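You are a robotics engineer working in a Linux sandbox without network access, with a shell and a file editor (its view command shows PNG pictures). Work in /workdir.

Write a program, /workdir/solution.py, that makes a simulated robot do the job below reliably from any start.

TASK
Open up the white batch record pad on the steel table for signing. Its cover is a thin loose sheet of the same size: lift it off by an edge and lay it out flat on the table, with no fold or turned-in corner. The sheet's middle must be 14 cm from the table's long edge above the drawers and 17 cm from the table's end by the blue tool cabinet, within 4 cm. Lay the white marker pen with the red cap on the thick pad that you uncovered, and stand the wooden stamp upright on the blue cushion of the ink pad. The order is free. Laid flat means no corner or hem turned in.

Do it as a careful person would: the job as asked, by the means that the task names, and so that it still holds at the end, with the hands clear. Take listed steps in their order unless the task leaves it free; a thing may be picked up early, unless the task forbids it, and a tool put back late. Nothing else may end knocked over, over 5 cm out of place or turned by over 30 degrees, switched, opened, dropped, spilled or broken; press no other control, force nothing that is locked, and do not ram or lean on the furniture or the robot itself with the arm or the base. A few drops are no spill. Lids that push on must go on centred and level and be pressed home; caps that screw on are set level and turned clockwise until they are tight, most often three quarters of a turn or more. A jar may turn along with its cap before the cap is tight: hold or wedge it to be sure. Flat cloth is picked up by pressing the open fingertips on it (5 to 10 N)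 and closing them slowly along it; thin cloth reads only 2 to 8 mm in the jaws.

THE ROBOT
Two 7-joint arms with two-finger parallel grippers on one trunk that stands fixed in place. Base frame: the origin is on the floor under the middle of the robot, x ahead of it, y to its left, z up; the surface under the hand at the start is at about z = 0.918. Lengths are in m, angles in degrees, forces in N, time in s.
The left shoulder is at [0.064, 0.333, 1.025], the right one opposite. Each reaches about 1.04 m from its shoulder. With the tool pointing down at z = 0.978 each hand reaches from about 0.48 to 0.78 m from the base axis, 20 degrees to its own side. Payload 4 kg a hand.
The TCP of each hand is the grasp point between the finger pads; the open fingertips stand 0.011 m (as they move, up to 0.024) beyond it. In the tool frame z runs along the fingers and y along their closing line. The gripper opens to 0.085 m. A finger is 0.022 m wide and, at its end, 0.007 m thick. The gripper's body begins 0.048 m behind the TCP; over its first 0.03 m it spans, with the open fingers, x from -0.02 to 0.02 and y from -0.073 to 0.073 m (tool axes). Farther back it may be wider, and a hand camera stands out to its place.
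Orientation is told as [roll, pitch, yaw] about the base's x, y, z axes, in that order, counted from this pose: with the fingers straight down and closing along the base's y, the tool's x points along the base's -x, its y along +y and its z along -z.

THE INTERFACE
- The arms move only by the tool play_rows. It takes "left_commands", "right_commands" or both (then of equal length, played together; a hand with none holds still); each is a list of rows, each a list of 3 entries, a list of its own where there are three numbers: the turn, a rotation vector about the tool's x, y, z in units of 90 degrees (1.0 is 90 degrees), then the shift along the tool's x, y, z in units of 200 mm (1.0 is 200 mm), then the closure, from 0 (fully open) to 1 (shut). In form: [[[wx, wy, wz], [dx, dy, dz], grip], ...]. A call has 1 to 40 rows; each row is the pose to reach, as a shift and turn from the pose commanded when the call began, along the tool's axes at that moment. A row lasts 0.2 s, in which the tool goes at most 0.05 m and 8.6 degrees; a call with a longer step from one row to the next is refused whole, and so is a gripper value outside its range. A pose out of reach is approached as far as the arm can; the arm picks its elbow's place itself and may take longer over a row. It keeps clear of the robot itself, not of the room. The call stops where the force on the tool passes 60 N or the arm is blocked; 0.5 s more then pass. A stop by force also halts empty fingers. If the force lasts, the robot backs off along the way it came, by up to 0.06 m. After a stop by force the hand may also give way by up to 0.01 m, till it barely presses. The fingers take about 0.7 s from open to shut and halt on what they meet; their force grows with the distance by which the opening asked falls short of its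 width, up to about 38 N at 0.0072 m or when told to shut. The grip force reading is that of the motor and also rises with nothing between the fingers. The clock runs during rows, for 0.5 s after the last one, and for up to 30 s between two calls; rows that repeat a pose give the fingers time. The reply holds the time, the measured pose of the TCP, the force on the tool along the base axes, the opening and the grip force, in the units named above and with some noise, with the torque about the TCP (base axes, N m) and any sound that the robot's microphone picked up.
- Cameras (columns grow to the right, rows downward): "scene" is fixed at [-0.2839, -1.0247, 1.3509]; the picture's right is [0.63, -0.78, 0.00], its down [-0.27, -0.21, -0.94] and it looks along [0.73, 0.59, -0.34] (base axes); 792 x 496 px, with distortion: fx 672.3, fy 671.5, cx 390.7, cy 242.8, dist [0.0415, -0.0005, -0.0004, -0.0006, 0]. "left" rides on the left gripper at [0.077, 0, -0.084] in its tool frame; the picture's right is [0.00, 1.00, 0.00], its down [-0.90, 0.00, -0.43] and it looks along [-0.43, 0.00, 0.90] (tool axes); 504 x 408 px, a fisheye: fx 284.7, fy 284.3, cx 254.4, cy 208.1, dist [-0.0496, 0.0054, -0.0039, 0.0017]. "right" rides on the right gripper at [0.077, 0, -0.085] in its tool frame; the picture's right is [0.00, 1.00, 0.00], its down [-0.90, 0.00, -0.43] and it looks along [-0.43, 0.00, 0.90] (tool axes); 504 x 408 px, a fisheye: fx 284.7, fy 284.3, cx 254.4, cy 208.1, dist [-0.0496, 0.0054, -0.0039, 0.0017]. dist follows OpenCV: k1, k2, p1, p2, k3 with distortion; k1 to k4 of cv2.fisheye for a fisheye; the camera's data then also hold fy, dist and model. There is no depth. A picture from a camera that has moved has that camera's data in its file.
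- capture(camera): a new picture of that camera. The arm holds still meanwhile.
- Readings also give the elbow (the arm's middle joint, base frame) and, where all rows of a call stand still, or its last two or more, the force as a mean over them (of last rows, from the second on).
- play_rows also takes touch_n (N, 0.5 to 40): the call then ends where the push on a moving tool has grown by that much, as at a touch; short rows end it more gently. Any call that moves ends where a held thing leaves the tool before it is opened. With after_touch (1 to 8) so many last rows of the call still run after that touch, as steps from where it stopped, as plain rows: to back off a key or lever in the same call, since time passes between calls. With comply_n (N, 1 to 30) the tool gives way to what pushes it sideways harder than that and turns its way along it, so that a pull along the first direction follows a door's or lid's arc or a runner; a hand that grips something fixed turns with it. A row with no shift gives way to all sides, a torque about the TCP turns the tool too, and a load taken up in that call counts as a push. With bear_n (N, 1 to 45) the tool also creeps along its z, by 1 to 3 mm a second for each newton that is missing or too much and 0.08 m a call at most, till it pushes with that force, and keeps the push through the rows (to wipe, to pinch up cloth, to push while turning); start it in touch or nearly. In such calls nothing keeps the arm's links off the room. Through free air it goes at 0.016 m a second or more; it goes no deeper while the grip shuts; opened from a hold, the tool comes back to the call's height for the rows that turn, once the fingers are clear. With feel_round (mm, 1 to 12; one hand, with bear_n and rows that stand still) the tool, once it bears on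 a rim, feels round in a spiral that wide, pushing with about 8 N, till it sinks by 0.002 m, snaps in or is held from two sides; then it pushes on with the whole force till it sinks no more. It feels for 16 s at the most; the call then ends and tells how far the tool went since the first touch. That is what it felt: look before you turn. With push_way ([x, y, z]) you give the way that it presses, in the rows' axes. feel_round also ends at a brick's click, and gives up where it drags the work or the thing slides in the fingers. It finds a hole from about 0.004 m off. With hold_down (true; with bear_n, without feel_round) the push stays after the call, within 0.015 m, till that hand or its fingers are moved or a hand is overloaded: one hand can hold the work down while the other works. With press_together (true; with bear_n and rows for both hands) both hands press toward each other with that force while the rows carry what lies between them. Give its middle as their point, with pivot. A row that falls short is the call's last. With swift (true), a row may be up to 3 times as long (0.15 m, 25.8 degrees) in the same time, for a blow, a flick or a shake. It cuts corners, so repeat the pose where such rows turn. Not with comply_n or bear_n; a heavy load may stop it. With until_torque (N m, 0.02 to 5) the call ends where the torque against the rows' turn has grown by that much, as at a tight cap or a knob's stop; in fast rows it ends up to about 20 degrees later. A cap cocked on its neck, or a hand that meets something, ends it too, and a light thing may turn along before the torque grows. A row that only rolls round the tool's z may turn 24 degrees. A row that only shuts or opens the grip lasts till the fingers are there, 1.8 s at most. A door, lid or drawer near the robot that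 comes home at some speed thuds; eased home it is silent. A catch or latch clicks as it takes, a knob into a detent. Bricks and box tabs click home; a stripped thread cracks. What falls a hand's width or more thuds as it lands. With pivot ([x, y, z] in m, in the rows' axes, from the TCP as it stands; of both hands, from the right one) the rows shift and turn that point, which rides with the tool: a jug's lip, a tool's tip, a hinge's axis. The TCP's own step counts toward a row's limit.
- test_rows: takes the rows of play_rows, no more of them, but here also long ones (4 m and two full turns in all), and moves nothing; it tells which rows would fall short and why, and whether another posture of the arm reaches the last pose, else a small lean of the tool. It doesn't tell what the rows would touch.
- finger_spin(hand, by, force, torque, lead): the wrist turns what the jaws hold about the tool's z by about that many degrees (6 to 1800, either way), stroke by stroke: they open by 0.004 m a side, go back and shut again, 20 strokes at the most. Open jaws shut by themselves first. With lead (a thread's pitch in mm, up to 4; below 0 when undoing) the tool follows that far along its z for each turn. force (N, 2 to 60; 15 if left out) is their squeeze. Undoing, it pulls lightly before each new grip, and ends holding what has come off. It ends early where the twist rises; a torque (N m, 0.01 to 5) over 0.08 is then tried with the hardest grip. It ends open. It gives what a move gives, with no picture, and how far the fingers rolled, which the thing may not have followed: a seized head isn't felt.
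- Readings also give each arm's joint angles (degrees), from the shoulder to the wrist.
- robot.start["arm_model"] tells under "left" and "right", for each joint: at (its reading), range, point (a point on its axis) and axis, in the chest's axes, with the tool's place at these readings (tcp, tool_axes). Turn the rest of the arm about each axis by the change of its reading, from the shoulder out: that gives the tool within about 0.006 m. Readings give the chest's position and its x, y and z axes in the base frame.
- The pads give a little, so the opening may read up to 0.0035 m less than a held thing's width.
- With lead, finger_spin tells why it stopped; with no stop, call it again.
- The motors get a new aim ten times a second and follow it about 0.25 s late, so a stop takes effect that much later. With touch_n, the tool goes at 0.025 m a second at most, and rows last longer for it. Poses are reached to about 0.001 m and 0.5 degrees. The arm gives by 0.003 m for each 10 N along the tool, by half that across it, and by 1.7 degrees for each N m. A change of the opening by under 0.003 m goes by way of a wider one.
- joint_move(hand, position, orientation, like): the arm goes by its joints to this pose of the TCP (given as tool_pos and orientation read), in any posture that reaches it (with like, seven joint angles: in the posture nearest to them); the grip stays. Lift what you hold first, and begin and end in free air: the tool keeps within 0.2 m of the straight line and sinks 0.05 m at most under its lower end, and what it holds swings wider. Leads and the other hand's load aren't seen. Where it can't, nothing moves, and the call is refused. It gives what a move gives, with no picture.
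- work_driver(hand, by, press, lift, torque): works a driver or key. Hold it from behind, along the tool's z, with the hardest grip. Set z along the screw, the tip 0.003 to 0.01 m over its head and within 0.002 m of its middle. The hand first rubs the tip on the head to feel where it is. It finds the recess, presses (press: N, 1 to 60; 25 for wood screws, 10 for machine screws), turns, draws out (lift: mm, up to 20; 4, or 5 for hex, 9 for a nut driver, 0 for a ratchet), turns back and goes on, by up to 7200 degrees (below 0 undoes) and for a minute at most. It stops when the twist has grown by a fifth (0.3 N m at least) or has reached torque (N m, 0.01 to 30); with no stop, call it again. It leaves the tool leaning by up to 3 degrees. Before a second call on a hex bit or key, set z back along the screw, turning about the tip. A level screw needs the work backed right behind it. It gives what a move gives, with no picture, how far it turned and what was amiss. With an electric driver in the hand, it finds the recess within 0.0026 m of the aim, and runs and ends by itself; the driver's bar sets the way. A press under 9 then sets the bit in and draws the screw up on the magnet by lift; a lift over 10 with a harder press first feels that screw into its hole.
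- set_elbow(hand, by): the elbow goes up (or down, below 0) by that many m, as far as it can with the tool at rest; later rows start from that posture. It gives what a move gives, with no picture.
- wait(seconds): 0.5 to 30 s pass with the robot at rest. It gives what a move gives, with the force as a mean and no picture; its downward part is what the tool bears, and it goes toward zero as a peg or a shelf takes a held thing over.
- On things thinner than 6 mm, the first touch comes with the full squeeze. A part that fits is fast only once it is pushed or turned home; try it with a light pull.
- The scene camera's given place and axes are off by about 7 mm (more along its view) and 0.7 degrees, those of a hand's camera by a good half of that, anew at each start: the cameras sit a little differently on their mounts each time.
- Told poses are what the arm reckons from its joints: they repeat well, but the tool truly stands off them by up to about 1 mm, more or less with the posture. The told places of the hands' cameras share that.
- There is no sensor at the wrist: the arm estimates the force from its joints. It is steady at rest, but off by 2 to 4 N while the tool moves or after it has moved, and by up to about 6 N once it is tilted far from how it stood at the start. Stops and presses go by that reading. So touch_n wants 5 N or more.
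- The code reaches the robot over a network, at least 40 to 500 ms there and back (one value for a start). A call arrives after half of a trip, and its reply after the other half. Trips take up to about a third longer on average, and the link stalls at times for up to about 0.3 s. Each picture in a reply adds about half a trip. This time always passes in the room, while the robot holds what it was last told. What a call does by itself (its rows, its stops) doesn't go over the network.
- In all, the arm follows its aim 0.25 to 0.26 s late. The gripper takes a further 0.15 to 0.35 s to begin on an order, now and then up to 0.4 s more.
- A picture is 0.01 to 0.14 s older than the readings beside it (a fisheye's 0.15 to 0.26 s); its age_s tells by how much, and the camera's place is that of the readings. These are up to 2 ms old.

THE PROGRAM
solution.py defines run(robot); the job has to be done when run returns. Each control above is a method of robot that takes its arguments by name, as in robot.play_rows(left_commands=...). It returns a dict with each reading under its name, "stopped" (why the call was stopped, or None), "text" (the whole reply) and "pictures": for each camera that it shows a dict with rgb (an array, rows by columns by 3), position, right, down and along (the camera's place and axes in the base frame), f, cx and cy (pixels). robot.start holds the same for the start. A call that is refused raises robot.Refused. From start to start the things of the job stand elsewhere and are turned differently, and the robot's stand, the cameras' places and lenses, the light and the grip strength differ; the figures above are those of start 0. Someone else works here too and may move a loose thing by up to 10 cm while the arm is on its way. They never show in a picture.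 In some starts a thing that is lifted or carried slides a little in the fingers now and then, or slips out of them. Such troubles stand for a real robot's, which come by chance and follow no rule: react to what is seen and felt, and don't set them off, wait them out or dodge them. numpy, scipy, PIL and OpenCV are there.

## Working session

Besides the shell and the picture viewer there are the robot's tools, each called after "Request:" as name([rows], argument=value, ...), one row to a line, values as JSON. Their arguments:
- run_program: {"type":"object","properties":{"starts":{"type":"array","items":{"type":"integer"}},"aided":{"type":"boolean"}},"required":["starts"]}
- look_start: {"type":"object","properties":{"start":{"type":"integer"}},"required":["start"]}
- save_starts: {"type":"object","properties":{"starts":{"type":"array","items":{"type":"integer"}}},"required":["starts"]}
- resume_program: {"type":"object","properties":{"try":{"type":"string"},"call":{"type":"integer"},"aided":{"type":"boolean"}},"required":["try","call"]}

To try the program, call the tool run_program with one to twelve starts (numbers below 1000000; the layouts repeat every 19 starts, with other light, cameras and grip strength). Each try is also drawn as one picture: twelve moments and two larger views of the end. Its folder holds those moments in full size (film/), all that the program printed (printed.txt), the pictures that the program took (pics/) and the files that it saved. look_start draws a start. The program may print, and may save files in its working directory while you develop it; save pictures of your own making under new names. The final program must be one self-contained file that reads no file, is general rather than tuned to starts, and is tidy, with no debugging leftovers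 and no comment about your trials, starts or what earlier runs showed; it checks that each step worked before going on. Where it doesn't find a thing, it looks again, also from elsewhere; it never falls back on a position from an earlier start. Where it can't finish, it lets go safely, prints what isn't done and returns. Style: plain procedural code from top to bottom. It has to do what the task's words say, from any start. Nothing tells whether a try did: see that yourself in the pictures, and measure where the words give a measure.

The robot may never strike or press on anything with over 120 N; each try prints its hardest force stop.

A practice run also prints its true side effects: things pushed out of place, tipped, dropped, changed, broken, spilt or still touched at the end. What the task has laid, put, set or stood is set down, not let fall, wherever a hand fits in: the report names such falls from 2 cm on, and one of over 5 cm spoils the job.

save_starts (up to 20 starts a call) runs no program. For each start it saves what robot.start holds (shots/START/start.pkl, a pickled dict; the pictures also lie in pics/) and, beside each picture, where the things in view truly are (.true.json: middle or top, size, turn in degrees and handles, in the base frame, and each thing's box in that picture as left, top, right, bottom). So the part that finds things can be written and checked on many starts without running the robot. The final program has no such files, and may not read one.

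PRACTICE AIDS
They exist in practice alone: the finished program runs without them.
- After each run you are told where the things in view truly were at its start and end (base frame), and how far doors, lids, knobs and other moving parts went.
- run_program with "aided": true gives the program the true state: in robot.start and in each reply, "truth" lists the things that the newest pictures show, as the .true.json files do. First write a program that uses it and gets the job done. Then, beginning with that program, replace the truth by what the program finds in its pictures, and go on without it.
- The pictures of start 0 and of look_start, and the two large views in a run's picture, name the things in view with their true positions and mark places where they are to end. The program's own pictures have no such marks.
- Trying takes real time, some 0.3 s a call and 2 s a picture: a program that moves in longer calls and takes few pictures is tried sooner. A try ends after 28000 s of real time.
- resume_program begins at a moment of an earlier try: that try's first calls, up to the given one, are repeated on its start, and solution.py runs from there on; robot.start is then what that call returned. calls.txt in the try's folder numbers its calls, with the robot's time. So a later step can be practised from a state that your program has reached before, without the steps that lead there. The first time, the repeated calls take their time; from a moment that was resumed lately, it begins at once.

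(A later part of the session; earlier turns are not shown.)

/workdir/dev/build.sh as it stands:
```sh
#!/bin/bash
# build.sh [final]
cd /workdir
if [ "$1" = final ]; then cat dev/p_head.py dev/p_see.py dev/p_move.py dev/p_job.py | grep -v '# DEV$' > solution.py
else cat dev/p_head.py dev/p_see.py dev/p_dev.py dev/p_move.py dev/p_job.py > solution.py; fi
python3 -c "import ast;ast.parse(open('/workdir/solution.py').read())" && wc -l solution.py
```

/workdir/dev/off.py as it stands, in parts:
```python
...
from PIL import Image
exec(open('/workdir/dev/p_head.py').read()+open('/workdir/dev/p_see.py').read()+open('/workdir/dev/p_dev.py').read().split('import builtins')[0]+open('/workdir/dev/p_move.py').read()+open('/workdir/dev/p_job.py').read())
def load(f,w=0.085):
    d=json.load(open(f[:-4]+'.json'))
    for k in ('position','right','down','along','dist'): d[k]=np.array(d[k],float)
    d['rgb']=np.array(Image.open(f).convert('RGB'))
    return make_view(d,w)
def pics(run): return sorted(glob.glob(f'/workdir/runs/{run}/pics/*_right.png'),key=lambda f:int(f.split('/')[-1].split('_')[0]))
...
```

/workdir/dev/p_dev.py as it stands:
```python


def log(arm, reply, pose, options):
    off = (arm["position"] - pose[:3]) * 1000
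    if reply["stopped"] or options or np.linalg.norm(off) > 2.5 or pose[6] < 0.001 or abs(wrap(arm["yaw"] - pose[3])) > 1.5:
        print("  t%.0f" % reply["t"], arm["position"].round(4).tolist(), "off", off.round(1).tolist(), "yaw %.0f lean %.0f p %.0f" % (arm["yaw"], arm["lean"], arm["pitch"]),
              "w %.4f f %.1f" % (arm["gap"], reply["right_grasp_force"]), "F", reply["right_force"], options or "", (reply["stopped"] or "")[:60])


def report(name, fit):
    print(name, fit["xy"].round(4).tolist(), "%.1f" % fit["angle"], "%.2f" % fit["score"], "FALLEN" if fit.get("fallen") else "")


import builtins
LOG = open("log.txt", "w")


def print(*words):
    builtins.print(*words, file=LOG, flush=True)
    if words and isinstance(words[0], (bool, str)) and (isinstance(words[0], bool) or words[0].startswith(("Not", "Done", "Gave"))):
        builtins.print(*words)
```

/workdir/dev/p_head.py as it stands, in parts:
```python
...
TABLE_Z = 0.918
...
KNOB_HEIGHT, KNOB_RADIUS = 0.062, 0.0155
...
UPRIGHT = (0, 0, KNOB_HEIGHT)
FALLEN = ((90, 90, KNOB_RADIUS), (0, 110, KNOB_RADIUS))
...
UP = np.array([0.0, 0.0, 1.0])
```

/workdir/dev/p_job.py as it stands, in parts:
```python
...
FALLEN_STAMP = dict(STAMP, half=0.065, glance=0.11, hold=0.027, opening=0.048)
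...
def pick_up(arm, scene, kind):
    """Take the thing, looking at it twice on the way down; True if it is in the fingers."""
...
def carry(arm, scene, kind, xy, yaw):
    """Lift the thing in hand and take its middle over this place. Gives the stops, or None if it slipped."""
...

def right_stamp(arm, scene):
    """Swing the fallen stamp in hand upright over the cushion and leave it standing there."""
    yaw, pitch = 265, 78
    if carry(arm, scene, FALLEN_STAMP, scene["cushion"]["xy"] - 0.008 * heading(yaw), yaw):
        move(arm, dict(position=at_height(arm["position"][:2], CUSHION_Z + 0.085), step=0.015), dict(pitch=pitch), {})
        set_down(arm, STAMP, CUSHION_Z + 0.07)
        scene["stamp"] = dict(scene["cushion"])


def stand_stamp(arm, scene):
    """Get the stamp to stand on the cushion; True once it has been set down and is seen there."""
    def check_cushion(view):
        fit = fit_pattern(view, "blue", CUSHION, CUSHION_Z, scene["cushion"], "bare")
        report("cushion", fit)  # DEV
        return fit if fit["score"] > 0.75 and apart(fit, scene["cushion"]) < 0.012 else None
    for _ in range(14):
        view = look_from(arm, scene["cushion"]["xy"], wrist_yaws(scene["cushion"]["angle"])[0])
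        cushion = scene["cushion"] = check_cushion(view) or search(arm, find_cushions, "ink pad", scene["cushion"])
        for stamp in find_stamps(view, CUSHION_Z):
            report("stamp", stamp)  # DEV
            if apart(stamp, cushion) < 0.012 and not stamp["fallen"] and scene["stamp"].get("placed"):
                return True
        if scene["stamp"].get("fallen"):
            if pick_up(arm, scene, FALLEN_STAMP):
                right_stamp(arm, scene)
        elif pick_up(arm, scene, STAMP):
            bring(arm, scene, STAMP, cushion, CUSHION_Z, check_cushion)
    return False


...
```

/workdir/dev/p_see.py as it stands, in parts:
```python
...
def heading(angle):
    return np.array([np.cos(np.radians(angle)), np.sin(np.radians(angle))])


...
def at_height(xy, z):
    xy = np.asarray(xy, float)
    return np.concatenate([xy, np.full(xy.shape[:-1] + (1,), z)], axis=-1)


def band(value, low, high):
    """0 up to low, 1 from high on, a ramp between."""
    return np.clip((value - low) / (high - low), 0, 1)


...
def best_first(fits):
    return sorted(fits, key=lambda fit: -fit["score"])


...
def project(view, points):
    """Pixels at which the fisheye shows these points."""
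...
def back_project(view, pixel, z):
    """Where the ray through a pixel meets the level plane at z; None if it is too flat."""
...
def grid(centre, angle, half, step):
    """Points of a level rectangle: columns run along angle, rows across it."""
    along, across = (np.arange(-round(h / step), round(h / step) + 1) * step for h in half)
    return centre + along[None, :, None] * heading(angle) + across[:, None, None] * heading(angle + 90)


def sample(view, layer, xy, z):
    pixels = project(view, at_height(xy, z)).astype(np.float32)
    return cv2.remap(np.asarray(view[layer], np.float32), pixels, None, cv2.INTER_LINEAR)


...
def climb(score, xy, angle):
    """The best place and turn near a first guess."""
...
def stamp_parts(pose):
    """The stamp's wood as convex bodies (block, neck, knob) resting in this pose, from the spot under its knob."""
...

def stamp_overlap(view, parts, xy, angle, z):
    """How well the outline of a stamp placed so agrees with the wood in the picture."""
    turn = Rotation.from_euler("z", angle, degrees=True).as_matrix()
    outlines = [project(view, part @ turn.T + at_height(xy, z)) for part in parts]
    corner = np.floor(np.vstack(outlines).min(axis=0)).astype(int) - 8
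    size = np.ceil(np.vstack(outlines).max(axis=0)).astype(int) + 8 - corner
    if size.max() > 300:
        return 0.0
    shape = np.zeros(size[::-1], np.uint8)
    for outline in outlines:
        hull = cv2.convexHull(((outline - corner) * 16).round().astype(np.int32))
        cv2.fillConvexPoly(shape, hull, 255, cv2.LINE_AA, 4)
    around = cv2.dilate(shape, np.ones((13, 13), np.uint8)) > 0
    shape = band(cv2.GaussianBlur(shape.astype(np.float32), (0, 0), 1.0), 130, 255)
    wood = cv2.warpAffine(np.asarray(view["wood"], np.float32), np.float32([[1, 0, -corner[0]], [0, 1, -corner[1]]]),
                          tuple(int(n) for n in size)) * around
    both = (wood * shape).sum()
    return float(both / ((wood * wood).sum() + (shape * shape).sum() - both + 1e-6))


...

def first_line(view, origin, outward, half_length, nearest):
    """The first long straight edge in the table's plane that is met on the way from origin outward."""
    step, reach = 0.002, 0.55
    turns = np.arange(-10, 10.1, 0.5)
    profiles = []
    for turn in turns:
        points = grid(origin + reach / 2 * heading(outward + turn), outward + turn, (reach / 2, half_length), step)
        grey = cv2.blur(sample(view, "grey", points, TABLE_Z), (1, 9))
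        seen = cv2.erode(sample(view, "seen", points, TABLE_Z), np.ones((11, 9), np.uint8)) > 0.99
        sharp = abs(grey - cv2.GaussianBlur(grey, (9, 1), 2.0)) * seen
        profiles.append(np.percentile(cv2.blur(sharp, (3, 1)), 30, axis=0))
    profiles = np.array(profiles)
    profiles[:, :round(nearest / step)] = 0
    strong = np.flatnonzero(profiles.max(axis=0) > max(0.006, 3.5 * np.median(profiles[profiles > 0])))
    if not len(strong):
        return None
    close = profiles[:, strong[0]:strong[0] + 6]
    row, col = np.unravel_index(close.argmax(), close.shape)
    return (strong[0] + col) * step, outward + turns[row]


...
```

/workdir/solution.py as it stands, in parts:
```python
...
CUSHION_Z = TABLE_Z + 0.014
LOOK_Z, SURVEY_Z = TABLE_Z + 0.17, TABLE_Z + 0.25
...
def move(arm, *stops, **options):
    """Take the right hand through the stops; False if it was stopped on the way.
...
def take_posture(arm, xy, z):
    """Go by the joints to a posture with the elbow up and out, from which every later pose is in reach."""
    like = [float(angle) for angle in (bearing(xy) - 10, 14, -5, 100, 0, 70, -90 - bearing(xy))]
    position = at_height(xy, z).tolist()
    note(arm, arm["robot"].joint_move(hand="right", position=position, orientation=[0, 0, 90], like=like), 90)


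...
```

View /workdir/dev/m.png

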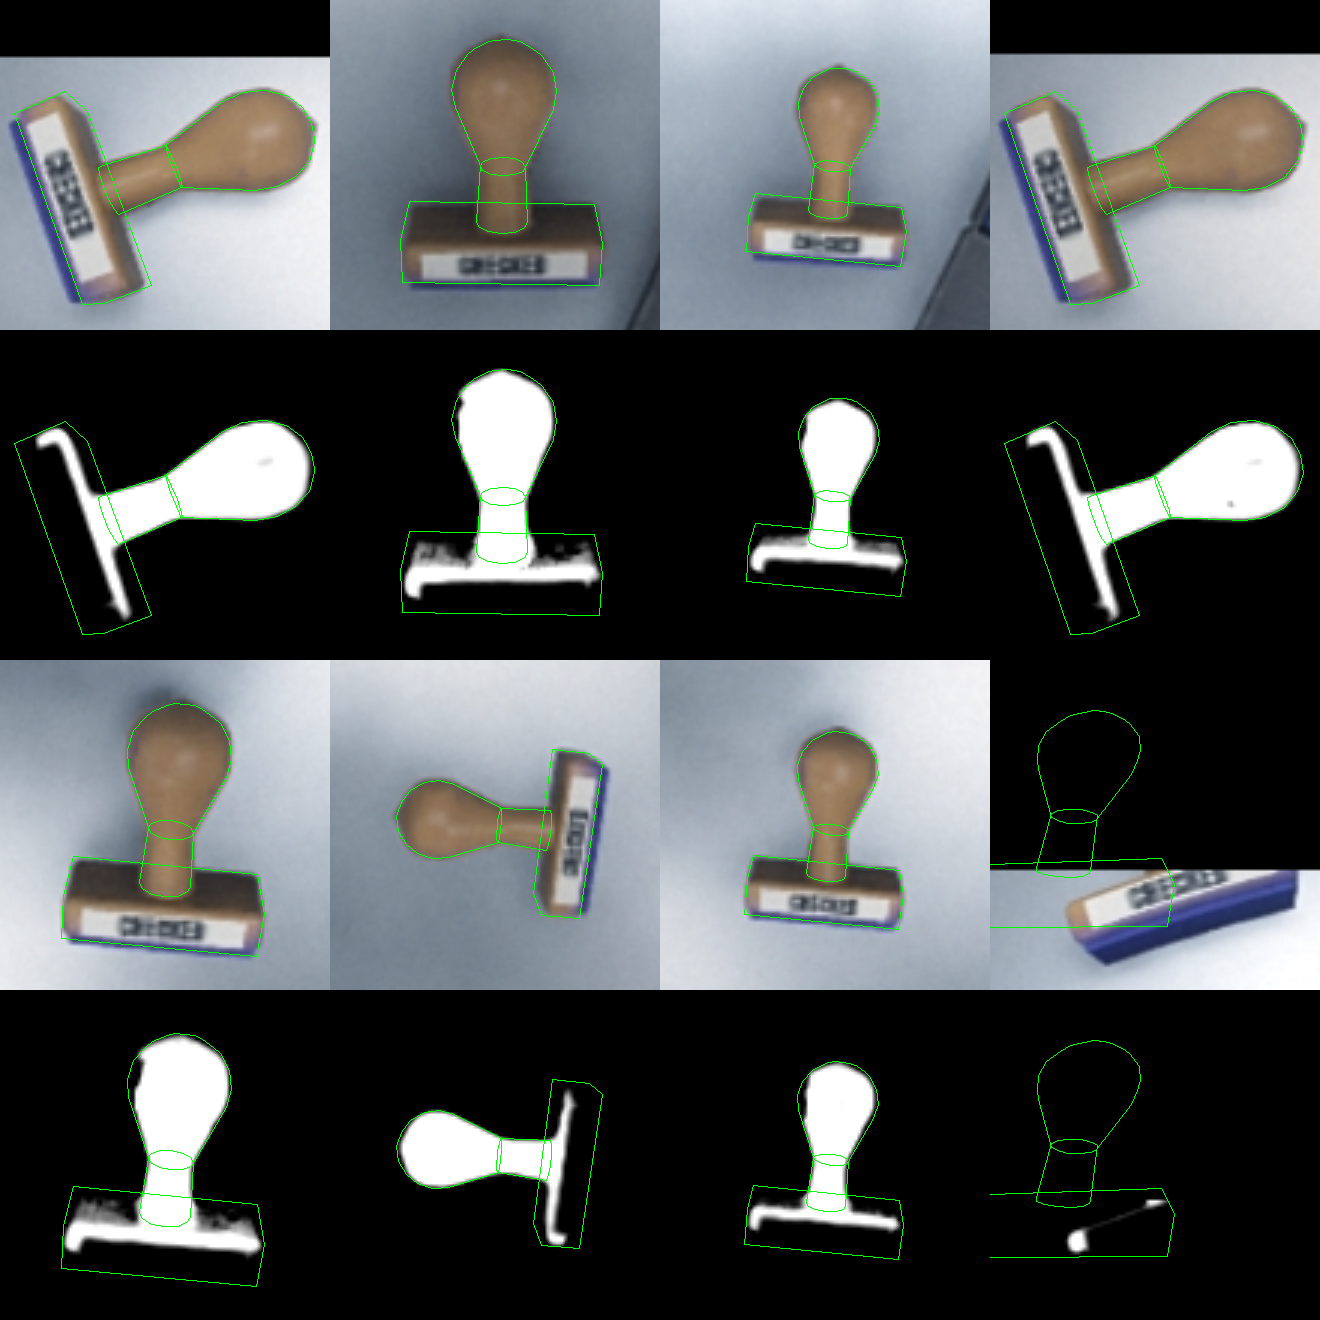

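```bash
cd /workdir; python3 - <<'E'
p='/workdir/dev/p_see.py'
s=open(p).read()
a=s.index('def stamp_overlap')
b=s.index('def first_line')
s=s[:a]+'''def stamp_overlap(view, parts, xy, angle, z, fallen):
    """How well the outline of a stamp placed so agrees with the wood in the picture."""
    turn = Rotation.from_euler("z", angle, degrees=True).as_matrix()
    outlines = [project(view, part @ turn.T + at_height(xy, z)) for part in parts]
    corner = np.floor(np.vstack(outlines).min(axis=0)).astype(int) - 8
    size = np.ceil(np.vstack(outlines).max(axis=0)).astype(int) + 8 - corner
    if size.max() > 300:
        return 0.0
    block, neck, knob = shapes = np.zeros((3, *size[::-1]), np.uint8)
    for shape, outline in zip(shapes, outlines):
        hull = cv2.convexHull(((outline - corner) * 16).round().astype(np.int32))
        cv2.fillConvexPoly(shape, hull, 255, cv2.LINE_AA, 4)
    whole = shapes.max(axis=0)
    judged = cv2.dilate(whole, np.ones((13, 13), np.uint8)) > 0
    if fallen:  # the side of the block, which then faces up, bears a label
        judged &= block <= np.maximum(neck, knob)
    shape = band(cv2.GaussianBlur(whole.astype(np.float32), (0, 0), 1.0), 130, 255)[judged]
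    wood = cv2.warpAffine(np.asarray(view["wood"], np.float32), np.float32([[1, 0, -corner[0]], [0, 1, -corner[1]]]),
                          tuple(int(n) for n in size))[judged]
    return float(wood @ shape / (wood @ wood + shape @ shape - wood @ shape + 1e-6))


def fit_stamp(view, pixel, pose, rests_on):
    """The best place and turn for a stamp in this pose whose wood shows round this pixel."""
    parts, fallen = stamp_parts(pose), pose != UPRIGHT
    middle = np.vstack(parts[1:]).mean(axis=0) if fallen else 0.035 * UP
    xy = back_project(view, pixel, rests_on + middle[2])
    if xy is None:
        return dict(score=0.0)

    def overlap(place, angle):
        return stamp_overlap(view, parts, place, angle, rests_on, fallen)
    guesses = [(place - middle[0] * heading(angle), angle) for place in grid(xy, 0, (0.01, 0.01), 0.01).reshape(-1, 2)
               for angle in range(0, 360 if fallen else 180, 30)]
    guesses.sort(key=lambda guess: -overlap(*guess))
    return dict(best_first(climb(overlap, *guess) for guess in guesses[:3])[0], fallen=fallen)


def find_stamps(view, rests_on=TABLE_Z):
    """Stamps, placed by their knob. An upright block runs along angle; a fallen one lies toward it."""
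    count, _, stats, middles = cv2.connectedComponentsWithStats((view["wood"] > 0.5).astype(np.uint8))
    stamps = []
    for blob in sorted(range(1, count), key=lambda i: -stats[i, cv2.CC_STAT_AREA])[:3]:
        if stats[blob, cv2.CC_STAT_AREA] > 200:
            fits = [fit_stamp(view, middles[blob], UPRIGHT, rests_on)]
            if 0.3 < fits[0]["score"] < 0.85:
                fits += [fit_stamp(view, middles[blob], pose, rests_on) for pose in FALLEN]
            stamps += best_first(fit for fit in fits if fit["score"] > (0.88 if fit.get("fallen") else 0.7))[:1]
    return best_first(stamps)


'''+s[b:]
open(p,'w').write(s)
E
cat > dev/t12.py <<'E'
exec(open('/workdir/dev/off.py').read().split("if __name__")[0])
from multiprocessing import Pool
def job(f):
    cv2.setNumThreads(1)
    v=load(f); out=[]
    count, _, stats, middles = cv2.connectedComponentsWithStats((v["wood"] > 0.5).astype(np.uint8))
    for blob in sorted(range(1, count), key=lambda i: -stats[i, cv2.CC_STAT_AREA])[:3]:
        if stats[blob, cv2.CC_STAT_AREA] > 200:
            u=fit_stamp(v,middles[blob],UPRIGHT,TABLE_Z)
            if u['score']>0.25:
                fs=[fit_stamp(v,middles[blob],p,TABLE_Z) for p in FALLEN]
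                out.append((f,middles[blob].round(),u,fs))
    return out
if __name__=='__main__':
    import os
    print(os.cpu_count())
    files=[f'/workdir/runs/031_start18/pics/{n}_right.png' for n in (143,147,149,151,154,156,158,160,163,251,259,261,264,266,268,272)]
    for r in sorted(glob.glob('/workdir/runs/02[56]_start*')): files+=pics(r.split('/')[-1])
    t0=time.time()
    with Pool() as P: R=[o for r in P.map(job,files) for o in r]
    print(len(files),len(R),time.time()-t0)
    pickle.dump(R,open('/workdir/dev/fallen.pkl','wb'))
    for f,m,u,fs in R:
        b=max(x['score'] for x in fs)
        if '031' in f or (u['score']<0.88 and b>0.78):
            k=best_first(fs)[0]
            print(f.split('/')[-3],f.split('/')[-1][:3],m,'up %.2f'%u['score'],u['xy'].round(3),'fallen',['%.2f'%x['score'] for x in fs],k.get('xy',np.zeros(2)).round(3),round(k.get('angle',0)))
E
OMP_NUM_THREADS=1 OPENBLAS_NUM_THREADS=1 timeout 560 python3 dev/t12.py
```

```text
2
474 269 75.5247483253479
031_start18 143 [254. 162.] up 0.68 [ 0.44  -0.289] fallen ['0.97', '0.92'] [ 0.438 -0.307] 85
031_start18 147 [223.  36.] up 0.57 [ 0.44 -0.29] fallen ['0.99', '0.94'] [ 0.439 -0.308] 86
031_start18 149 [268. 172.] up 0.47 [ 0.438 -0.292] fallen ['0.92', '0.89'] [ 0.437 -0.309] 84
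031_start18 151 [255. 144.] up 0.69 [ 0.438 -0.289] fallen ['0.97', '0.92'] [ 0.438 -0.307] 85
031_start18 154 [225.  34.] up 0.57 [ 0.441 -0.291] fallen ['0.99', '0.94'] [ 0.439 -0.308] 86
031_start18 156 [255. 194.] up 0.67 [ 0.441 -0.289] fallen ['0.98', '0.91'] [ 0.437 -0.306] 85
031_start18 158 [252. 167.] up 0.70 [ 0.44  -0.288] fallen ['0.97', '0.90'] [ 0.438 -0.307] 85
031_start18 160 [223.  35.] up 0.57 [ 0.44 -0.29] fallen ['0.99', '0.94'] [ 0.439 -0.308] 86
031_start18 163 [253. 197.] up 0.68 [ 0.44  -0.289] fallen ['0.97', '0.89'] [ 0.438 -0.307] 85
031_start18 251 [249. 210.] up 0.68 [ 0.441 -0.245] fallen ['0.98', '0.89'] [ 0.443 -0.263] 86
031_start18 259 [250. 196.] up 0.65 [ 0.496 -0.304] fallen ['0.95', '0.87'] [ 0.514 -0.303] 173
031_start18 264 [253. 197.] up 0.66 [ 0.496 -0.305] fallen ['0.96', '0.89'] [ 0.514 -0.303] 174
031_start18 266 [274. 151.] up 0.59 [ 0.498 -0.299] fallen ['0.99', '0.96'] [ 0.515 -0.301] 175
031_start18 268 [255. 169.] up 0.68 [ 0.496 -0.301] fallen ['0.95', '0.89'] [ 0.514 -0.303] 173
031_start18 272 [254. 194.] up 0.67 [ 0.496 -0.299] fallen ['0.98', '0.91'] [ 0.514 -0.303] 173
025_start1 031 [323. 287.] up 0.52 [ 0.345 -0.335] fallen ['0.74', '0.75'] [ 0.351 -0.355] 95
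025_start1 041 [276. 338.] up 0.44 [ 0.34  -0.338] fallen ['0.85', '0.96'] [ 0.342 -0.349] -87
025_start1 051 [309. 337.] up 0.44 [ 0.342 -0.338] fallen ['0.86', '0.96'] [ 0.343 -0.349] -73
025_start1 095 [252. 240.] up 0.85 [ 0.398 -0.21 ] fallen ['0.69', '0.84'] [ 0.399 -0.206] -89
025_start1 109 [ 22. 240.] up 0.60 [ 0.381 -0.216] fallen ['0.77', '0.81'] [ 0.385 -0.207] -61
025_start11 111 [95. 36.] up 0.71 [ 0.506 -0.208] fallen ['0.81', '0.85'] [ 0.513 -0.202] -113
025_start2 031 [222. 326.] up 0.92 [ 0.507 -0.261] fallen ['0.74', '0.73'] [ 0.517 -0.257] -140
025_start2 033 [207. 335.] up 0.62 [ 0.507 -0.261] fallen ['0.92', '0.94'] [ 0.517 -0.257] -122
025_start2 096 [255. 252.] up 0.77 [ 0.318 -0.399] fallen ['0.67', '0.83'] [ 0.315 -0.406] 86
025_start5 007 [117.   8.] up 0.59 [ 0.669 -0.233] fallen ['0.92', '0.90'] [ 0.654 -0.222] -32
025_start5 021 [129. 226.] up 0.82 [ 0.669 -0.241] fallen ['0.75', '0.81'] [ 0.675 -0.254] 161
025_start5 095 [255. 232.] up 0.80 [ 0.327 -0.087] fallen ['0.66', '0.81'] [ 0.32  -0.086] 10
025_start6 096 [256. 250.] up 0.79 [ 0.342 -0.052] fallen ['0.67', '0.82'] [ 0.333 -0.053] 22
025_start9 012 [75. 15.] up 0.40 [ 0.658 -0.34 ] fallen ['0.82', '0.89'] [ 0.661 -0.334] -163
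025_start9 097 [243. 247.] up 0.79 [ 0.431 -0.147] fallen ['0.68', '0.82'] [ 0.436 -0.153] 107
025_start9 109 [204. 335.] up 0.56 [ 0.444 -0.12 ] fallen ['0.92', '0.91'] [ 0.447 -0.143] 115
026_start12 031 [320. 295.] up 0.53 [ 0.35  -0.323] fallen ['0.73', '0.75'] [ 0.355 -0.324] 114
026_start12 041 [239. 342.] up 0.38 [ 0.348 -0.326] fallen ['0.83', '0.81'] [ 0.332 -0.343] 24
026_start12 139 [255. 245.] up 0.77 [0.329 0.06 ] fallen ['0.67', '0.82'] [0.326 0.066] -84
026_start14 019 [204.  13.] up 0.67 [ 0.481 -0.457] fallen ['0.82', '0.83'] [ 0.468 -0.446] -32
026_start14 031 [229. 220.] up 0.95 [ 0.481 -0.455] fallen ['0.68', '0.73'] [ 0.485 -0.425] -87
026_start14 048 [490. 205.] up 0.60 [ 0.479 -0.453] fallen ['0.73', '0.79'] [ 0.468 -0.442] -75
026_start14 122 [250. 248.] up 0.78 [ 0.428 -0.275] fallen ['0.67', '0.82'] [ 0.421 -0.277] 38
026_start14 134 [288. 331.] up 0.60 [ 0.416 -0.266] fallen ['0.86', '0.91'] [ 0.409 -0.276] 27
026_start15 029 [183. 333.] up 0.59 [ 0.63  -0.173] fallen ['0.74', '0.88'] [ 0.616 -0.168] -78
026_start15 096 [258. 246.] up 0.79 [ 0.465 -0.105] fallen ['0.67', '0.82'] [ 0.456 -0.107] -28
026_start18 026 [127. 233.] up 0.66 [ 0.599 -0.324] fallen ['0.90', '0.90'] [ 0.581 -0.336] 24
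026_start18 028 [190. 266.] up 0.53 [ 0.595 -0.32 ] fallen ['0.80', '0.79'] [ 0.584 -0.335] 58
026_start18 114 [256. 244.] up 0.79 [ 0.299 -0.266] fallen ['0.68', '0.86'] [ 0.303 -0.267] -18
026_start18 126 [182.  12.] up 0.60 [ 0.317 -0.27 ] fallen ['0.86', '0.89'] [ 0.305 -0.258] -42
026_start32 012 [92. 13.] up 0.82 [ 0.622 -0.331] fallen ['0.85', '0.77'] [ 0.603 -0.33 ] 0
026_start32 083 [ 19. 144.] up 0.64 [ 0.623 -0.332] fallen ['0.93', '0.91'] [ 0.601 -0.331] 7
026_start32 095 [257. 242.] up 0.87 [ 0.378 -0.19 ] fallen ['0.70', '0.83'] [ 0.374 -0.195] 62
026_start35 000 [299. 334.] up 0.74 [ 0.647 -0.365] fallen ['0.83', '0.74'] [ 0.633 -0.379] 48
026_start35 095 [251. 240.] up 0.84 [ 0.374 -0.168] fallen ['0.69', '0.83'] [ 0.369 -0.171] 43
```

```bash
cd /workdir; cat > dev/t13.py <<'E'
exec(open('/workdir/dev/off.py').read().split("if __name__")[0])
R=pickle.load(open('/workdir/dev/fallen.pkl','rb'))
for f,m,u,fs in R:
    k=best_first(fs)[0]
    if u['score']<0.85 and k['score']>0.86:
        v=load(f)
        w=grid(k['xy']+0.024*heading(k['angle']),k['angle'],(0.045,0.03),0.005)
        print(f.split('/')[-3],f.split('/')[-1][:3],'%.2f %.2f'%(u['score'],k['score']),'seen %.2f'%sample(v,'seen',w,TABLE_Z+KNOB_RADIUS).mean())
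E
python3 dev/t13.py
```

```text
031_start18 143 0.68 0.97 seen 1.00
031_start18 147 0.57 0.99 seen 0.98
031_start18 149 0.47 0.92 seen 1.00
031_start18 151 0.69 0.97 seen 1.00
031_start18 154 0.57 0.99 seen 0.97
031_start18 156 0.67 0.98 seen 1.00
031_start18 158 0.70 0.97 seen 1.00
031_start18 160 0.57 0.99 seen 0.97
031_start18 163 0.68 0.97 seen 1.00
031_start18 251 0.68 0.98 seen 1.00
031_start18 259 0.65 0.95 seen 1.00
031_start18 264 0.66 0.96 seen 1.00
031_start18 266 0.59 0.99 seen 1.00
031_start18 268 0.68 0.95 seen 1.00
031_start18 272 0.67 0.98 seen 1.00
025_start1 041 0.44 0.96 seen 1.00
025_start1 051 0.44 0.96 seen 0.98
025_start2 033 0.62 0.94 seen 1.00
025_start5 007 0.59 0.92 seen 0.64
025_start9 012 0.40 0.89 seen 0.64
025_start9 109 0.56 0.92 seen 0.80
026_start14 134 0.60 0.91 seen 1.00
026_start15 029 0.59 0.88 seen 0.80
026_start18 026 0.66 0.90 seen 0.76
026_start18 126 0.60 0.89 seen 0.71
026_start32 083 0.64 0.93 seen 0.96
```

```bash
cd /workdir; python3 - <<'E'
p='/workdir/dev/p_job.py'
s=open(p).read()
s=s.replace('''    """Swing the fallen stamp in hand upright over the cushion and leave it standing there."""
    yaw, pitch = 265, 78
    if carry(''','''    """Take the fallen stamp by its knob, swing it upright over the cushion and leave it standing there."""
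    yaw, pitch = 265, 78
    take_posture(arm, scene["cushion"]["xy"], LOOK_Z)
    if pick_up(arm, scene, FALLEN_STAMP) and carry(''')
s=s.replace('''    if pick_up(arm, scene, FALLEN_STAMP) and carry(arm, scene, FALLEN_STAMP, scene["cushion"]["xy"] - 0.008 * heading(yaw), yaw):
        move(arm, dict(position=at_height(arm["position"][:2], CUSHION_Z + 0.085), step=0.015), dict(pitch=pitch), {})
''','''    if pick_up(arm, scene, FALLEN_STAMP) and carry(arm, scene, FALLEN_STAMP, xy, yaw):
        move(arm, dict(position=at_height(xy, CUSHION_Z + 0.085), step=0.015), dict(pitch=pitch), {})
''').replace('''    yaw, pitch = 265, 78
    take_posture(arm, scene["cushion"]["xy"], LOOK_Z)
''','''    yaw, pitch = 265, 78
    xy = scene["cushion"]["xy"] - 0.008 * heading(yaw)
    take_posture(arm, xy, LOOK_Z)
''')
s=s.replace('''            if pick_up(arm, scene, FALLEN_STAMP):
                right_stamp(arm, scene)
''','''            right_stamp(arm, scene)
''')
open(p,'w').write(s)
E
dev/build.sh; (echo "CASES = [(90, None, None), (90, (0.52, -0.3), 190), (0, None, None), (90, (0.5, -0.36), 20)]"; cat dev/e18.py) >> solution.py
```

```text
882 solution.py
```

Request:
resume_program(try="026_start18", call=71, aided=true)

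```text
start 18: the program ran to its end; ended at 591 s after 204 calls; force stops 0; side effects: none; picture: runs/032_start18/film.png
truly, at the start (base frame, m): batch record sheet middle [0.37, -0.58, 0.925], its own corners [[0.318, -0.506, 0.925], [0.318, -0.654, 0.925], [0.423, -0.654, 0.925], [0.423, -0.506, 0.925]], 100% lying open; steel table top [0.47, -0.07, 0.918], turned 0.0 degrees; marker pen middle [0.275, -0.414, 0.927], turned -127.0 degrees; batch record pad middle [0.37, -0.58, 0.921], turned 90.0 degrees; rubber stamp middle [0.6, -0.324, 0.957], turned -147.0 degrees; ink pad top [0.321, -0.268, 0.932], turned -22.0 degrees; gold cap middle [0.571, 0.03, 1.007], turned -75.0 degrees; gold cap middle [0.56, -0.09, 1.007], turned -103.0 degrees; reject bottle middle [0.571, 0.03, 0.964], turned -75.0 degrees; start button middle [0.557, -0.465, 0.982], slid to -0.0 (shut 0.0, open 0.004); sample bottle middle [0.56, -0.09, 0.964], turned -103.0 degrees; gold cap middle [0.659, -0.021, 1.007], turned -75.0 degrees; gold cap middle [0.58, 0.159, 1.007], turned -99.0 degrees; ink pad middle [0.335, -0.234, 0.926], turned -22.0 degrees; stop button middle [0.557, -0.53, 0.982], slid to -0.0 (shut 0.0, open 0.004); gold cap middle [0.671, 0.109, 1.007], turned -108.0 degrees
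truly, at the end (base frame, m): batch record sheet middle [0.37, -0.796, 0.919], its own corners [[0.318, -0.722, 0.919], [0.318, -0.87, 0.922], [0.423, -0.87, 0.918], [0.423, -0.722, 0.918]], 100% lying open; steel table top [0.47, -0.07, 0.918], turned 0.0 degrees; marker pen middle [0.275, -0.414, 0.927], turned -127.0 degrees; batch record pad middle [0.37, -0.58, 0.921], turned 90.0 degrees; rubber stamp middle [0.324, -0.27, 0.971], turned 157.0 degrees; ink pad top [0.322, -0.267, 0.932], turned -22.0 degrees; ink pad middle [0.335, -0.234, 0.926], turned -22.0 degrees; gold cap middle [0.562, 0.271, 1.007], turned -114.0 degrees; gold cap middle [0.56, -0.09, 1.007], turned -103.0 degrees; gold cap middle [0.546, 0.421, 1.011], turned -89.0 degrees; start button middle [0.557, -0.465, 0.982], slid to -0.0 (shut 0.0, open 0.004); sample bottle middle [0.56, -0.09, 0.964], turned -103.0 degrees; gold cap middle [0.58, 0.159, 1.007], turned -99.0 degrees; white bottle middle [0.562, 0.271, 0.964], turned -114.0 degrees; gold cap middle [0.604, 0.418, 1.011], turned -96.0 degrees; gold cap middle [0.547, 0.501, 1.011], turned -103.0 degrees
truly, parts that move: start button slides from 0 (shut) to 4 (open) mm: -0 at the start, -0 to -0 on the way, -0 at the end; stop button slides from 0 (shut) to 4 (open) mm: -0 at the start, -0 to -0 on the way, -0 at the end; speed dial turns from 0 (shut) to 90 (open) degrees: 45 at the start, 45 to 45 on the way, 45 at the end; direction switch turns from 0 (shut) to 90 (open) degrees: 0 at the start, 0 to 0 on the way, 0 at the end; stop gate turns from 0 (shut) to 90 (open) degrees: 0 at the start, 0 to 0 on the way, 0 at the end; jog button slides from 0 (shut) to 4 (open) mm: -0 at the start, -0 to -0 on the way, -0 at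 the end; right table drawer slides from 0 (shut) to 300 (open) mm: 0 at the start, 0 to 0 on the way, 0 at the end; counter reset button slides from 0 (shut) to 4 (open) mm: -0 at the start, -0 to -0 on the way, -0 at the end
laid [0.487, -0.304, 0.957] 0 [[0.487, -0.304, 0.979]]
True [0.324, -0.267, 0.971] 0 155.0
laid [0.441, -0.286, 0.934] 89 [[0.439, -0.308, 0.934]]
turned ([0.499, -0.3, 0.934], 89, [[0.52, -0.3, 0.934]])
True [0.322, -0.271, 0.971] 0 -22.0
laid [0.438, -0.32, 0.94] 108 [[0.437, -0.34, 0.934]]
True [0.322, -0.271, 0.971] 0 -26.0
laid [0.441, -0.282, 0.934] 89 [[0.442, -0.304, 0.934]]
turned ([0.52, -0.352, 0.934], 89, [[0.5, -0.361, 0.934]])
True [0.324, -0.27, 0.971] 0 157.0
```

```bash
cd /workdir; cut -c1-170 runs/032_start18/log.txt | grep -v "^grasp\|^carry" | awk '/FALLEN/{f=1} f' | sed -n 1,75p
```

```text
stamp [0.5175, -0.3009] -178.8 0.99 FALLEN
cushion [0.3203, -0.269] -21.8 0.95 
stamp [0.5176, -0.3012] -179.3 0.99 FALLEN
stamp [0.5173, -0.3016] -179.3 0.99 FALLEN
  t279 [0.5175, -0.3014, 0.9444] off [0.2, 0.2, -0.6] yaw 181 lean -0 p -0 w 0.0484 f 0.1 F [1.6, -1.4, 1.2] {'touch_n': 6} 
  t281 [0.5176, -0.3014, 0.9449] off [0.1, 0.0, 0.5] yaw 181 lean -0 p -0 w 0.0312 f 35.5 F [1.2, -0.5, 1.0]  
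  t282 [0.517, -0.3015, 0.9751] off [-0.6, -0.1, 0.2] yaw 181 lean -0 p -0 w 0.0312 f 34.6 F [0.3, -1.5, 0.7]  
  t286 [0.3208, -0.2613, 0.9748] off [-0.2, -0.5, -0.1] yaw 265 lean -0 p 0 w 0.0312 f 35.0 F [0.9, -1.1, 1.3]  
  t290 [0.3213, -0.2608, 1.0173] off [0.3, 0.3, 0.3] yaw 266 lean -1 p 78 w 0.0312 f 34.5 F [-3.4, -0.6, -2.1]  
  t294 [0.3213, -0.2605, 0.9959] off [0.0, 0.3, 3.9] yaw 266 lean -1 p 78 w 0.0308 f 35.1 F [-3.4, -0.5, 0.3] {'touch_n': 5} stopped in row 17 (right hand): the force on 
cushion [0.3203, -0.2701] -21.4 0.97 
stamp [0.3202, -0.2572] 173.4 0.98 
stamp [0.3203, -0.2572] -6.6 0.98 
stamp [0.3204, -0.2576] -6.7 0.97 
  t315 [0.3206, -0.257, 0.9944] off [0.2, 0.6, 0.4] yaw 173 lean 0 p -0 w 0.0548 f 0.0 F [0.0, -2.5, 2.3] {'touch_n': 6} 
  t317 [0.3206, -0.2569, 0.9947] off [0.0, 0.1, 0.3] yaw 173 lean 0 p -0 w 0.0312 f 34.5 F [0.4, -2.6, 1.6]  
  t319 [0.3203, -0.2567, 1.0244] off [-0.3, 0.2, -0.3] yaw 173 lean 0 p -0 w 0.0312 f 34.2 F [0.9, -1.1, 0.0]  
  t320 [0.3201, -0.2705, 1.0241] off [-0.3, -0.4, -0.6] yaw 159 lean 0 p -0 w 0.0312 f 34.1 F [-0.1, -1.1, 2.3]  
cushion [0.3207, -0.2692] -21.7 0.97 
  t326 [0.3204, -0.2709, 0.9947] off [0.3, -0.4, 10.7] yaw 159 lean 0 p -0 w 0.0312 f 34.2 F [1.2, -0.5, 1.9] {'touch_n': 5} stopped in row 23 (right hand): the force on 
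cushion [0.3209, -0.2692] -21.7 0.96 
stamp [0.3202, -0.2716] -22.1 0.97 
  t339 [0.3222, -0.2711, 0.9941] off [0.0, 0.1, 0.2] yaw 158 lean 0 p 0 w 0.0312 f 34.6 F [1.9, -0.5, 0.9]  
  t348 [0.4398, -0.3001, 0.9845] off [-0.2, -0.1, -0.5] yaw 265 lean -0 p 65 w 0.0312 f 34.9 F [-3.0, -1.1, 0.5]  
  t351 [0.4405, -0.3013, 0.9672] off [0.7, -1.2, 7.2] yaw 265 lean -0 p 65 w 0.0312 f 34.9 F [-3.4, -1.8, -0.7] {'touch_n': 5} stopped in row 14 (right hand): the force o
cushion [0.3204, -0.2693] -21.8 0.96 
stamp searched [0.435, -0.3404] 85.3 0.99 FALLEN
cushion [0.32, -0.2688] -21.8 0.95 
stamp [0.435, -0.3393] 85.2 0.99 FALLEN
stamp [0.4346, -0.339] 85.0 0.98 FALLEN
  t398 [0.4351, -0.3388, 0.9445] off [0.5, 0.2, -0.5] yaw 85 lean -0 p 0 w 0.0484 f 0.0 F [0.4, -0.8, 1.8] {'touch_n': 6} 
  t399 [0.4354, -0.3388, 0.9454] off [0.3, 0.0, 0.9] yaw 85 lean 0 p 0 w 0.0312 f 34.5 F [0.8, 0.2, 1.9]  
  t401 [0.4351, -0.3387, 0.9751] off [-0.3, 0.1, -0.3] yaw 85 lean -0 p 0 w 0.0312 f 34.9 F [1.5, -0.6, 0.6]  
  t407 [0.3205, -0.2616, 0.9759] off [-0.2, -0.4, 0.5] yaw 265 lean 0 p -0 w 0.0312 f 34.3 F [2.3, -2.1, 1.3]  
  t411 [0.3209, -0.2615, 1.0169] off [0.2, -0.6, -0.1] yaw 267 lean -2 p 78 w 0.0312 f 34.4 F [-2.2, -1.9, -3.1]  
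  t415 [0.3204, -0.2613, 1.0009] off [-0.5, 0.2, 8.9] yaw 267 lean -2 p 78 w 0.0312 f 34.7 F [-3.4, -1.0, -0.6] {'touch_n': 5} stopped in row 13 (right hand): the force o
cushion [0.3215, -0.2692] -21.5 0.97 
stamp [0.3158, -0.2635] 74.8 0.97 
stamp [0.3152, -0.2632] 74.9 0.97 
stamp [0.3159, -0.2609] 73.8 0.98 
  t437 [0.3161, -0.2604, 0.9942] off [0.2, 0.5, 0.2] yaw 74 lean 0 p 0 w 0.0557 f 0.1 F [0.3, -0.8, 2.1] {'touch_n': 6} 
  t440 [0.3161, -0.2603, 0.9945] off [0.0, 0.1, 0.3] yaw 74 lean 0 p 0 w 0.0312 f 35.0 F [0.2, -0.7, 1.8]  
  t441 [0.3165, -0.2604, 1.0246] off [0.4, -0.1, 0.1] yaw 74 lean 0 p 0 w 0.0312 f 35.2 F [-0.3, -1.4, 1.0]  
  t445 [0.3215, -0.2692, 1.0242] off [0.5, -0.2, -0.3] yaw 158 lean 0 p 0 w 0.0304 f 35.3 F [0.5, -2.4, -0.2]  
cushion [0.3212, -0.2689] -21.9 0.97 
  t451 [0.3212, -0.2691, 0.9944] off [-0.3, 0.1, 10.4] yaw 158 lean 0 p 0 w 0.0304 f 34.5 F [-0.2, -0.6, 2.5] {'touch_n': 5} stopped in row 22 (right hand): the force on 
cushion [0.3209, -0.2686] -21.7 0.95 
stamp [0.3202, -0.2718] 154.8 0.97 
  t465 [0.3225, -0.2706, 0.9943] off [-0.1, 0.1, 0.1] yaw 244 lean -0 p 0 w 0.0312 f 34.5 F [0.7, -3.3, 1.7]  
  t470 [0.4397, -0.3003, 0.9845] off [-0.3, -0.3, -0.5] yaw 264 lean 0 p 65 w 0.0308 f 35.1 F [-2.8, -0.2, -2.1]  
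  t475 [0.4398, -0.3005, 0.9624] off [0.1, -0.2, 2.4] yaw 264 lean 0 p 65 w 0.0308 f 35.1 F [-3.1, -1.8, -1.9] {'touch_n': 5} stopped in row 17 (right hand): the force on
  t494 [0.4423, -0.3033, 0.9447] off [0.0, -0.1, 0.3] yaw 90 lean -0 p 0 w 0.0312 f 34.6 F [1.3, 1.1, 1.2]  
  t498 [0.4995, -0.3601, 0.9457] off [-0.5, -0.1, -0.3] yaw 20 lean -0 p 0 w 0.0312 f 34.7 F [1.3, -1.0, 1.2]  
cushion [0.3206, -0.2685] -21.7 0.96 
stamp [0.4982, -0.361] 23.9 0.99 FALLEN
cushion [0.3205, -0.2684] -21.6 0.96 
stamp [0.499, -0.3597] 23.6 1.00 FALLEN
stamp [0.4995, -0.3592] 23.8 0.99 FALLEN
  t532 [0.4998, -0.3589, 0.9446] off [0.3, 0.3, -0.4] yaw 24 lean -0 p 0 w 0.0484 f 0.0 F [0.2, -0.8, 2.5] {'touch_n': 6} 
  t534 [0.4999, -0.3589, 0.9451] off [0.1, 0.0, 0.5] yaw 24 lean -0 p -0 w 0.0312 f 34.9 F [0.0, -0.7, 1.8]  
  t536 [0.4995, -0.3589, 0.9747] off [-0.4, 0.0, -0.4] yaw 24 lean -0 p 0 w 0.0312 f 33.9 F [0.1, -0.6, 0.5]  
  t544 [0.3213, -0.2612, 0.975] off [0.2, -0.3, -0.1] yaw 265 lean -0 p 0 w 0.0312 f 34.8 F [0.5, -1.0, 1.3]  
  t548 [0.321, -0.2611, 1.0168] off [-0.2, -0.6, -0.2] yaw 265 lean -1 p 78 w 0.0312 f 34.9 F [-3.0, -1.6, -2.0]  
  t551 [0.321, -0.2606, 0.9996] off [0.0, 0.5, 7.6] yaw 265 lean -1 p 78 w 0.0312 f 34.8 F [-2.6, -2.3, -3.0] {'touch_n': 5} stopped in row 14 (right hand): the force on 
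cushion [0.3209, -0.2691] -21.2 0.97 
stamp [0.3162, -0.2528] -5.1 0.97 
stamp [0.3162, -0.2529] -4.8 0.96 
stamp [0.3163, -0.2536] -3.7 0.95 
  t571 [0.3168, -0.2535, 0.9944] off [0.5, 0.1, 0.4] yaw 176 lean -0 p -0 w 0.0552 f 0.0 F [-0.1, 0.4, 1.4] {'touch_n': 6} 
  t574 [0.3168, -0.2534, 0.9947] off [0.0, 0.1, 0.3] yaw 176 lean 0 p -0 w 0.0312 f 34.6 F [0.7, -1.4, 1.4]  
  t575 [0.3166, -0.2532, 1.024] off [-0.2, 0.2, -0.7] yaw 176 lean 0 p -0 w 0.0312 f 34.4 F [-0.3, -2.0, 0.8]  
  t577 [0.3211, -0.2697, 1.0252] off [-0.2, -0.4, 0.5] yaw 159 lean 0 p -0 w 0.0312 f 34.7 F [1.4, -1.4, 1.7]  
cushion [0.3214, -0.269] -21.5 0.97 
  t583 [0.3218, -0.2699, 0.9947] off [0.7, -0.2, 10.7] yaw 159 lean 0 p -0 w 0.0312 f 34.6 F [1.4, -1.7, 2.4] {'touch_n': 5} stopped in row 23 (right hand): the force on 
cushion [0.3211, -0.2688] -21.6 0.96 
```

View /workdir/runs/032_start18/film.png

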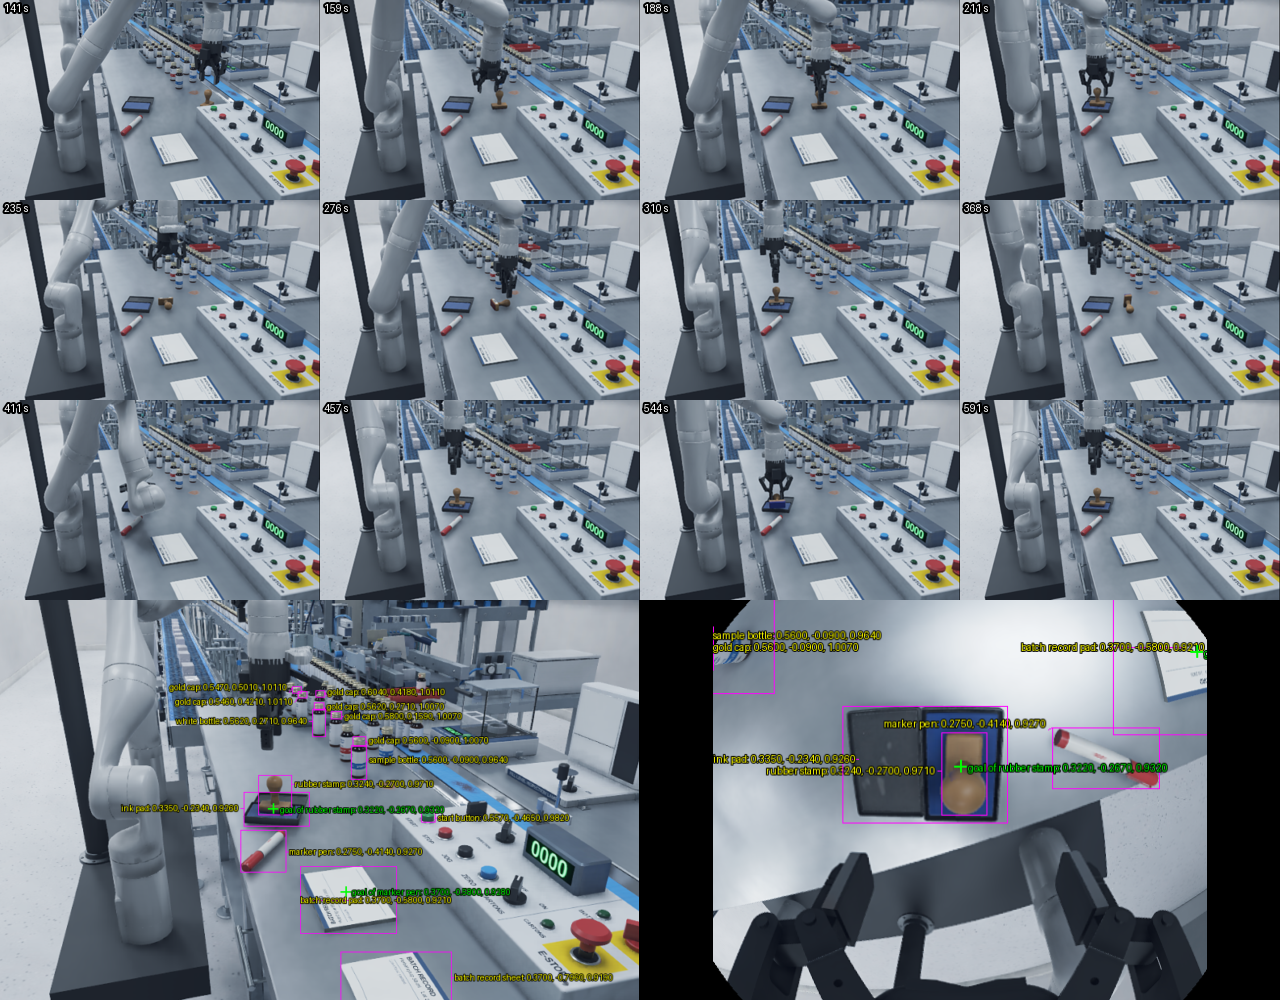

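```bash
cd /workdir; python3 - <<'E'
p='/workdir/dev/p_job.py'
s=open(p).read()
s=s.replace('''    yaw, pitch = 265, 78
    xy = scene["cushion"]["xy"] - 0.008 * heading(yaw)
''','''    xy, yaw, pitch = scene["cushion"]["xy"], 265, 78
''')
open(p,'w').write(s)
E
dev/build.sh; sed -n '/^def right_stamp/,/^def stand_stamp/p' solution.py
```

```text
881 solution.py
def right_stamp(arm, scene):
    """Take the fallen stamp by its knob, swing it upright over the cushion and leave it standing there."""
    xy, yaw, pitch = scene["cushion"]["xy"], 265, 78
    take_posture(arm, xy, LOOK_Z)
    if pick_up(arm, scene, FALLEN_STAMP) and carry(arm, scene, FALLEN_STAMP, xy, yaw):
        move(arm, dict(position=at_height(xy, CUSHION_Z + 0.085), step=0.015), dict(pitch=pitch), {})
        set_down(arm, STAMP, CUSHION_Z + 0.07)
        scene["stamp"] = dict(scene["cushion"])


def stand_stamp(arm, scene):
```

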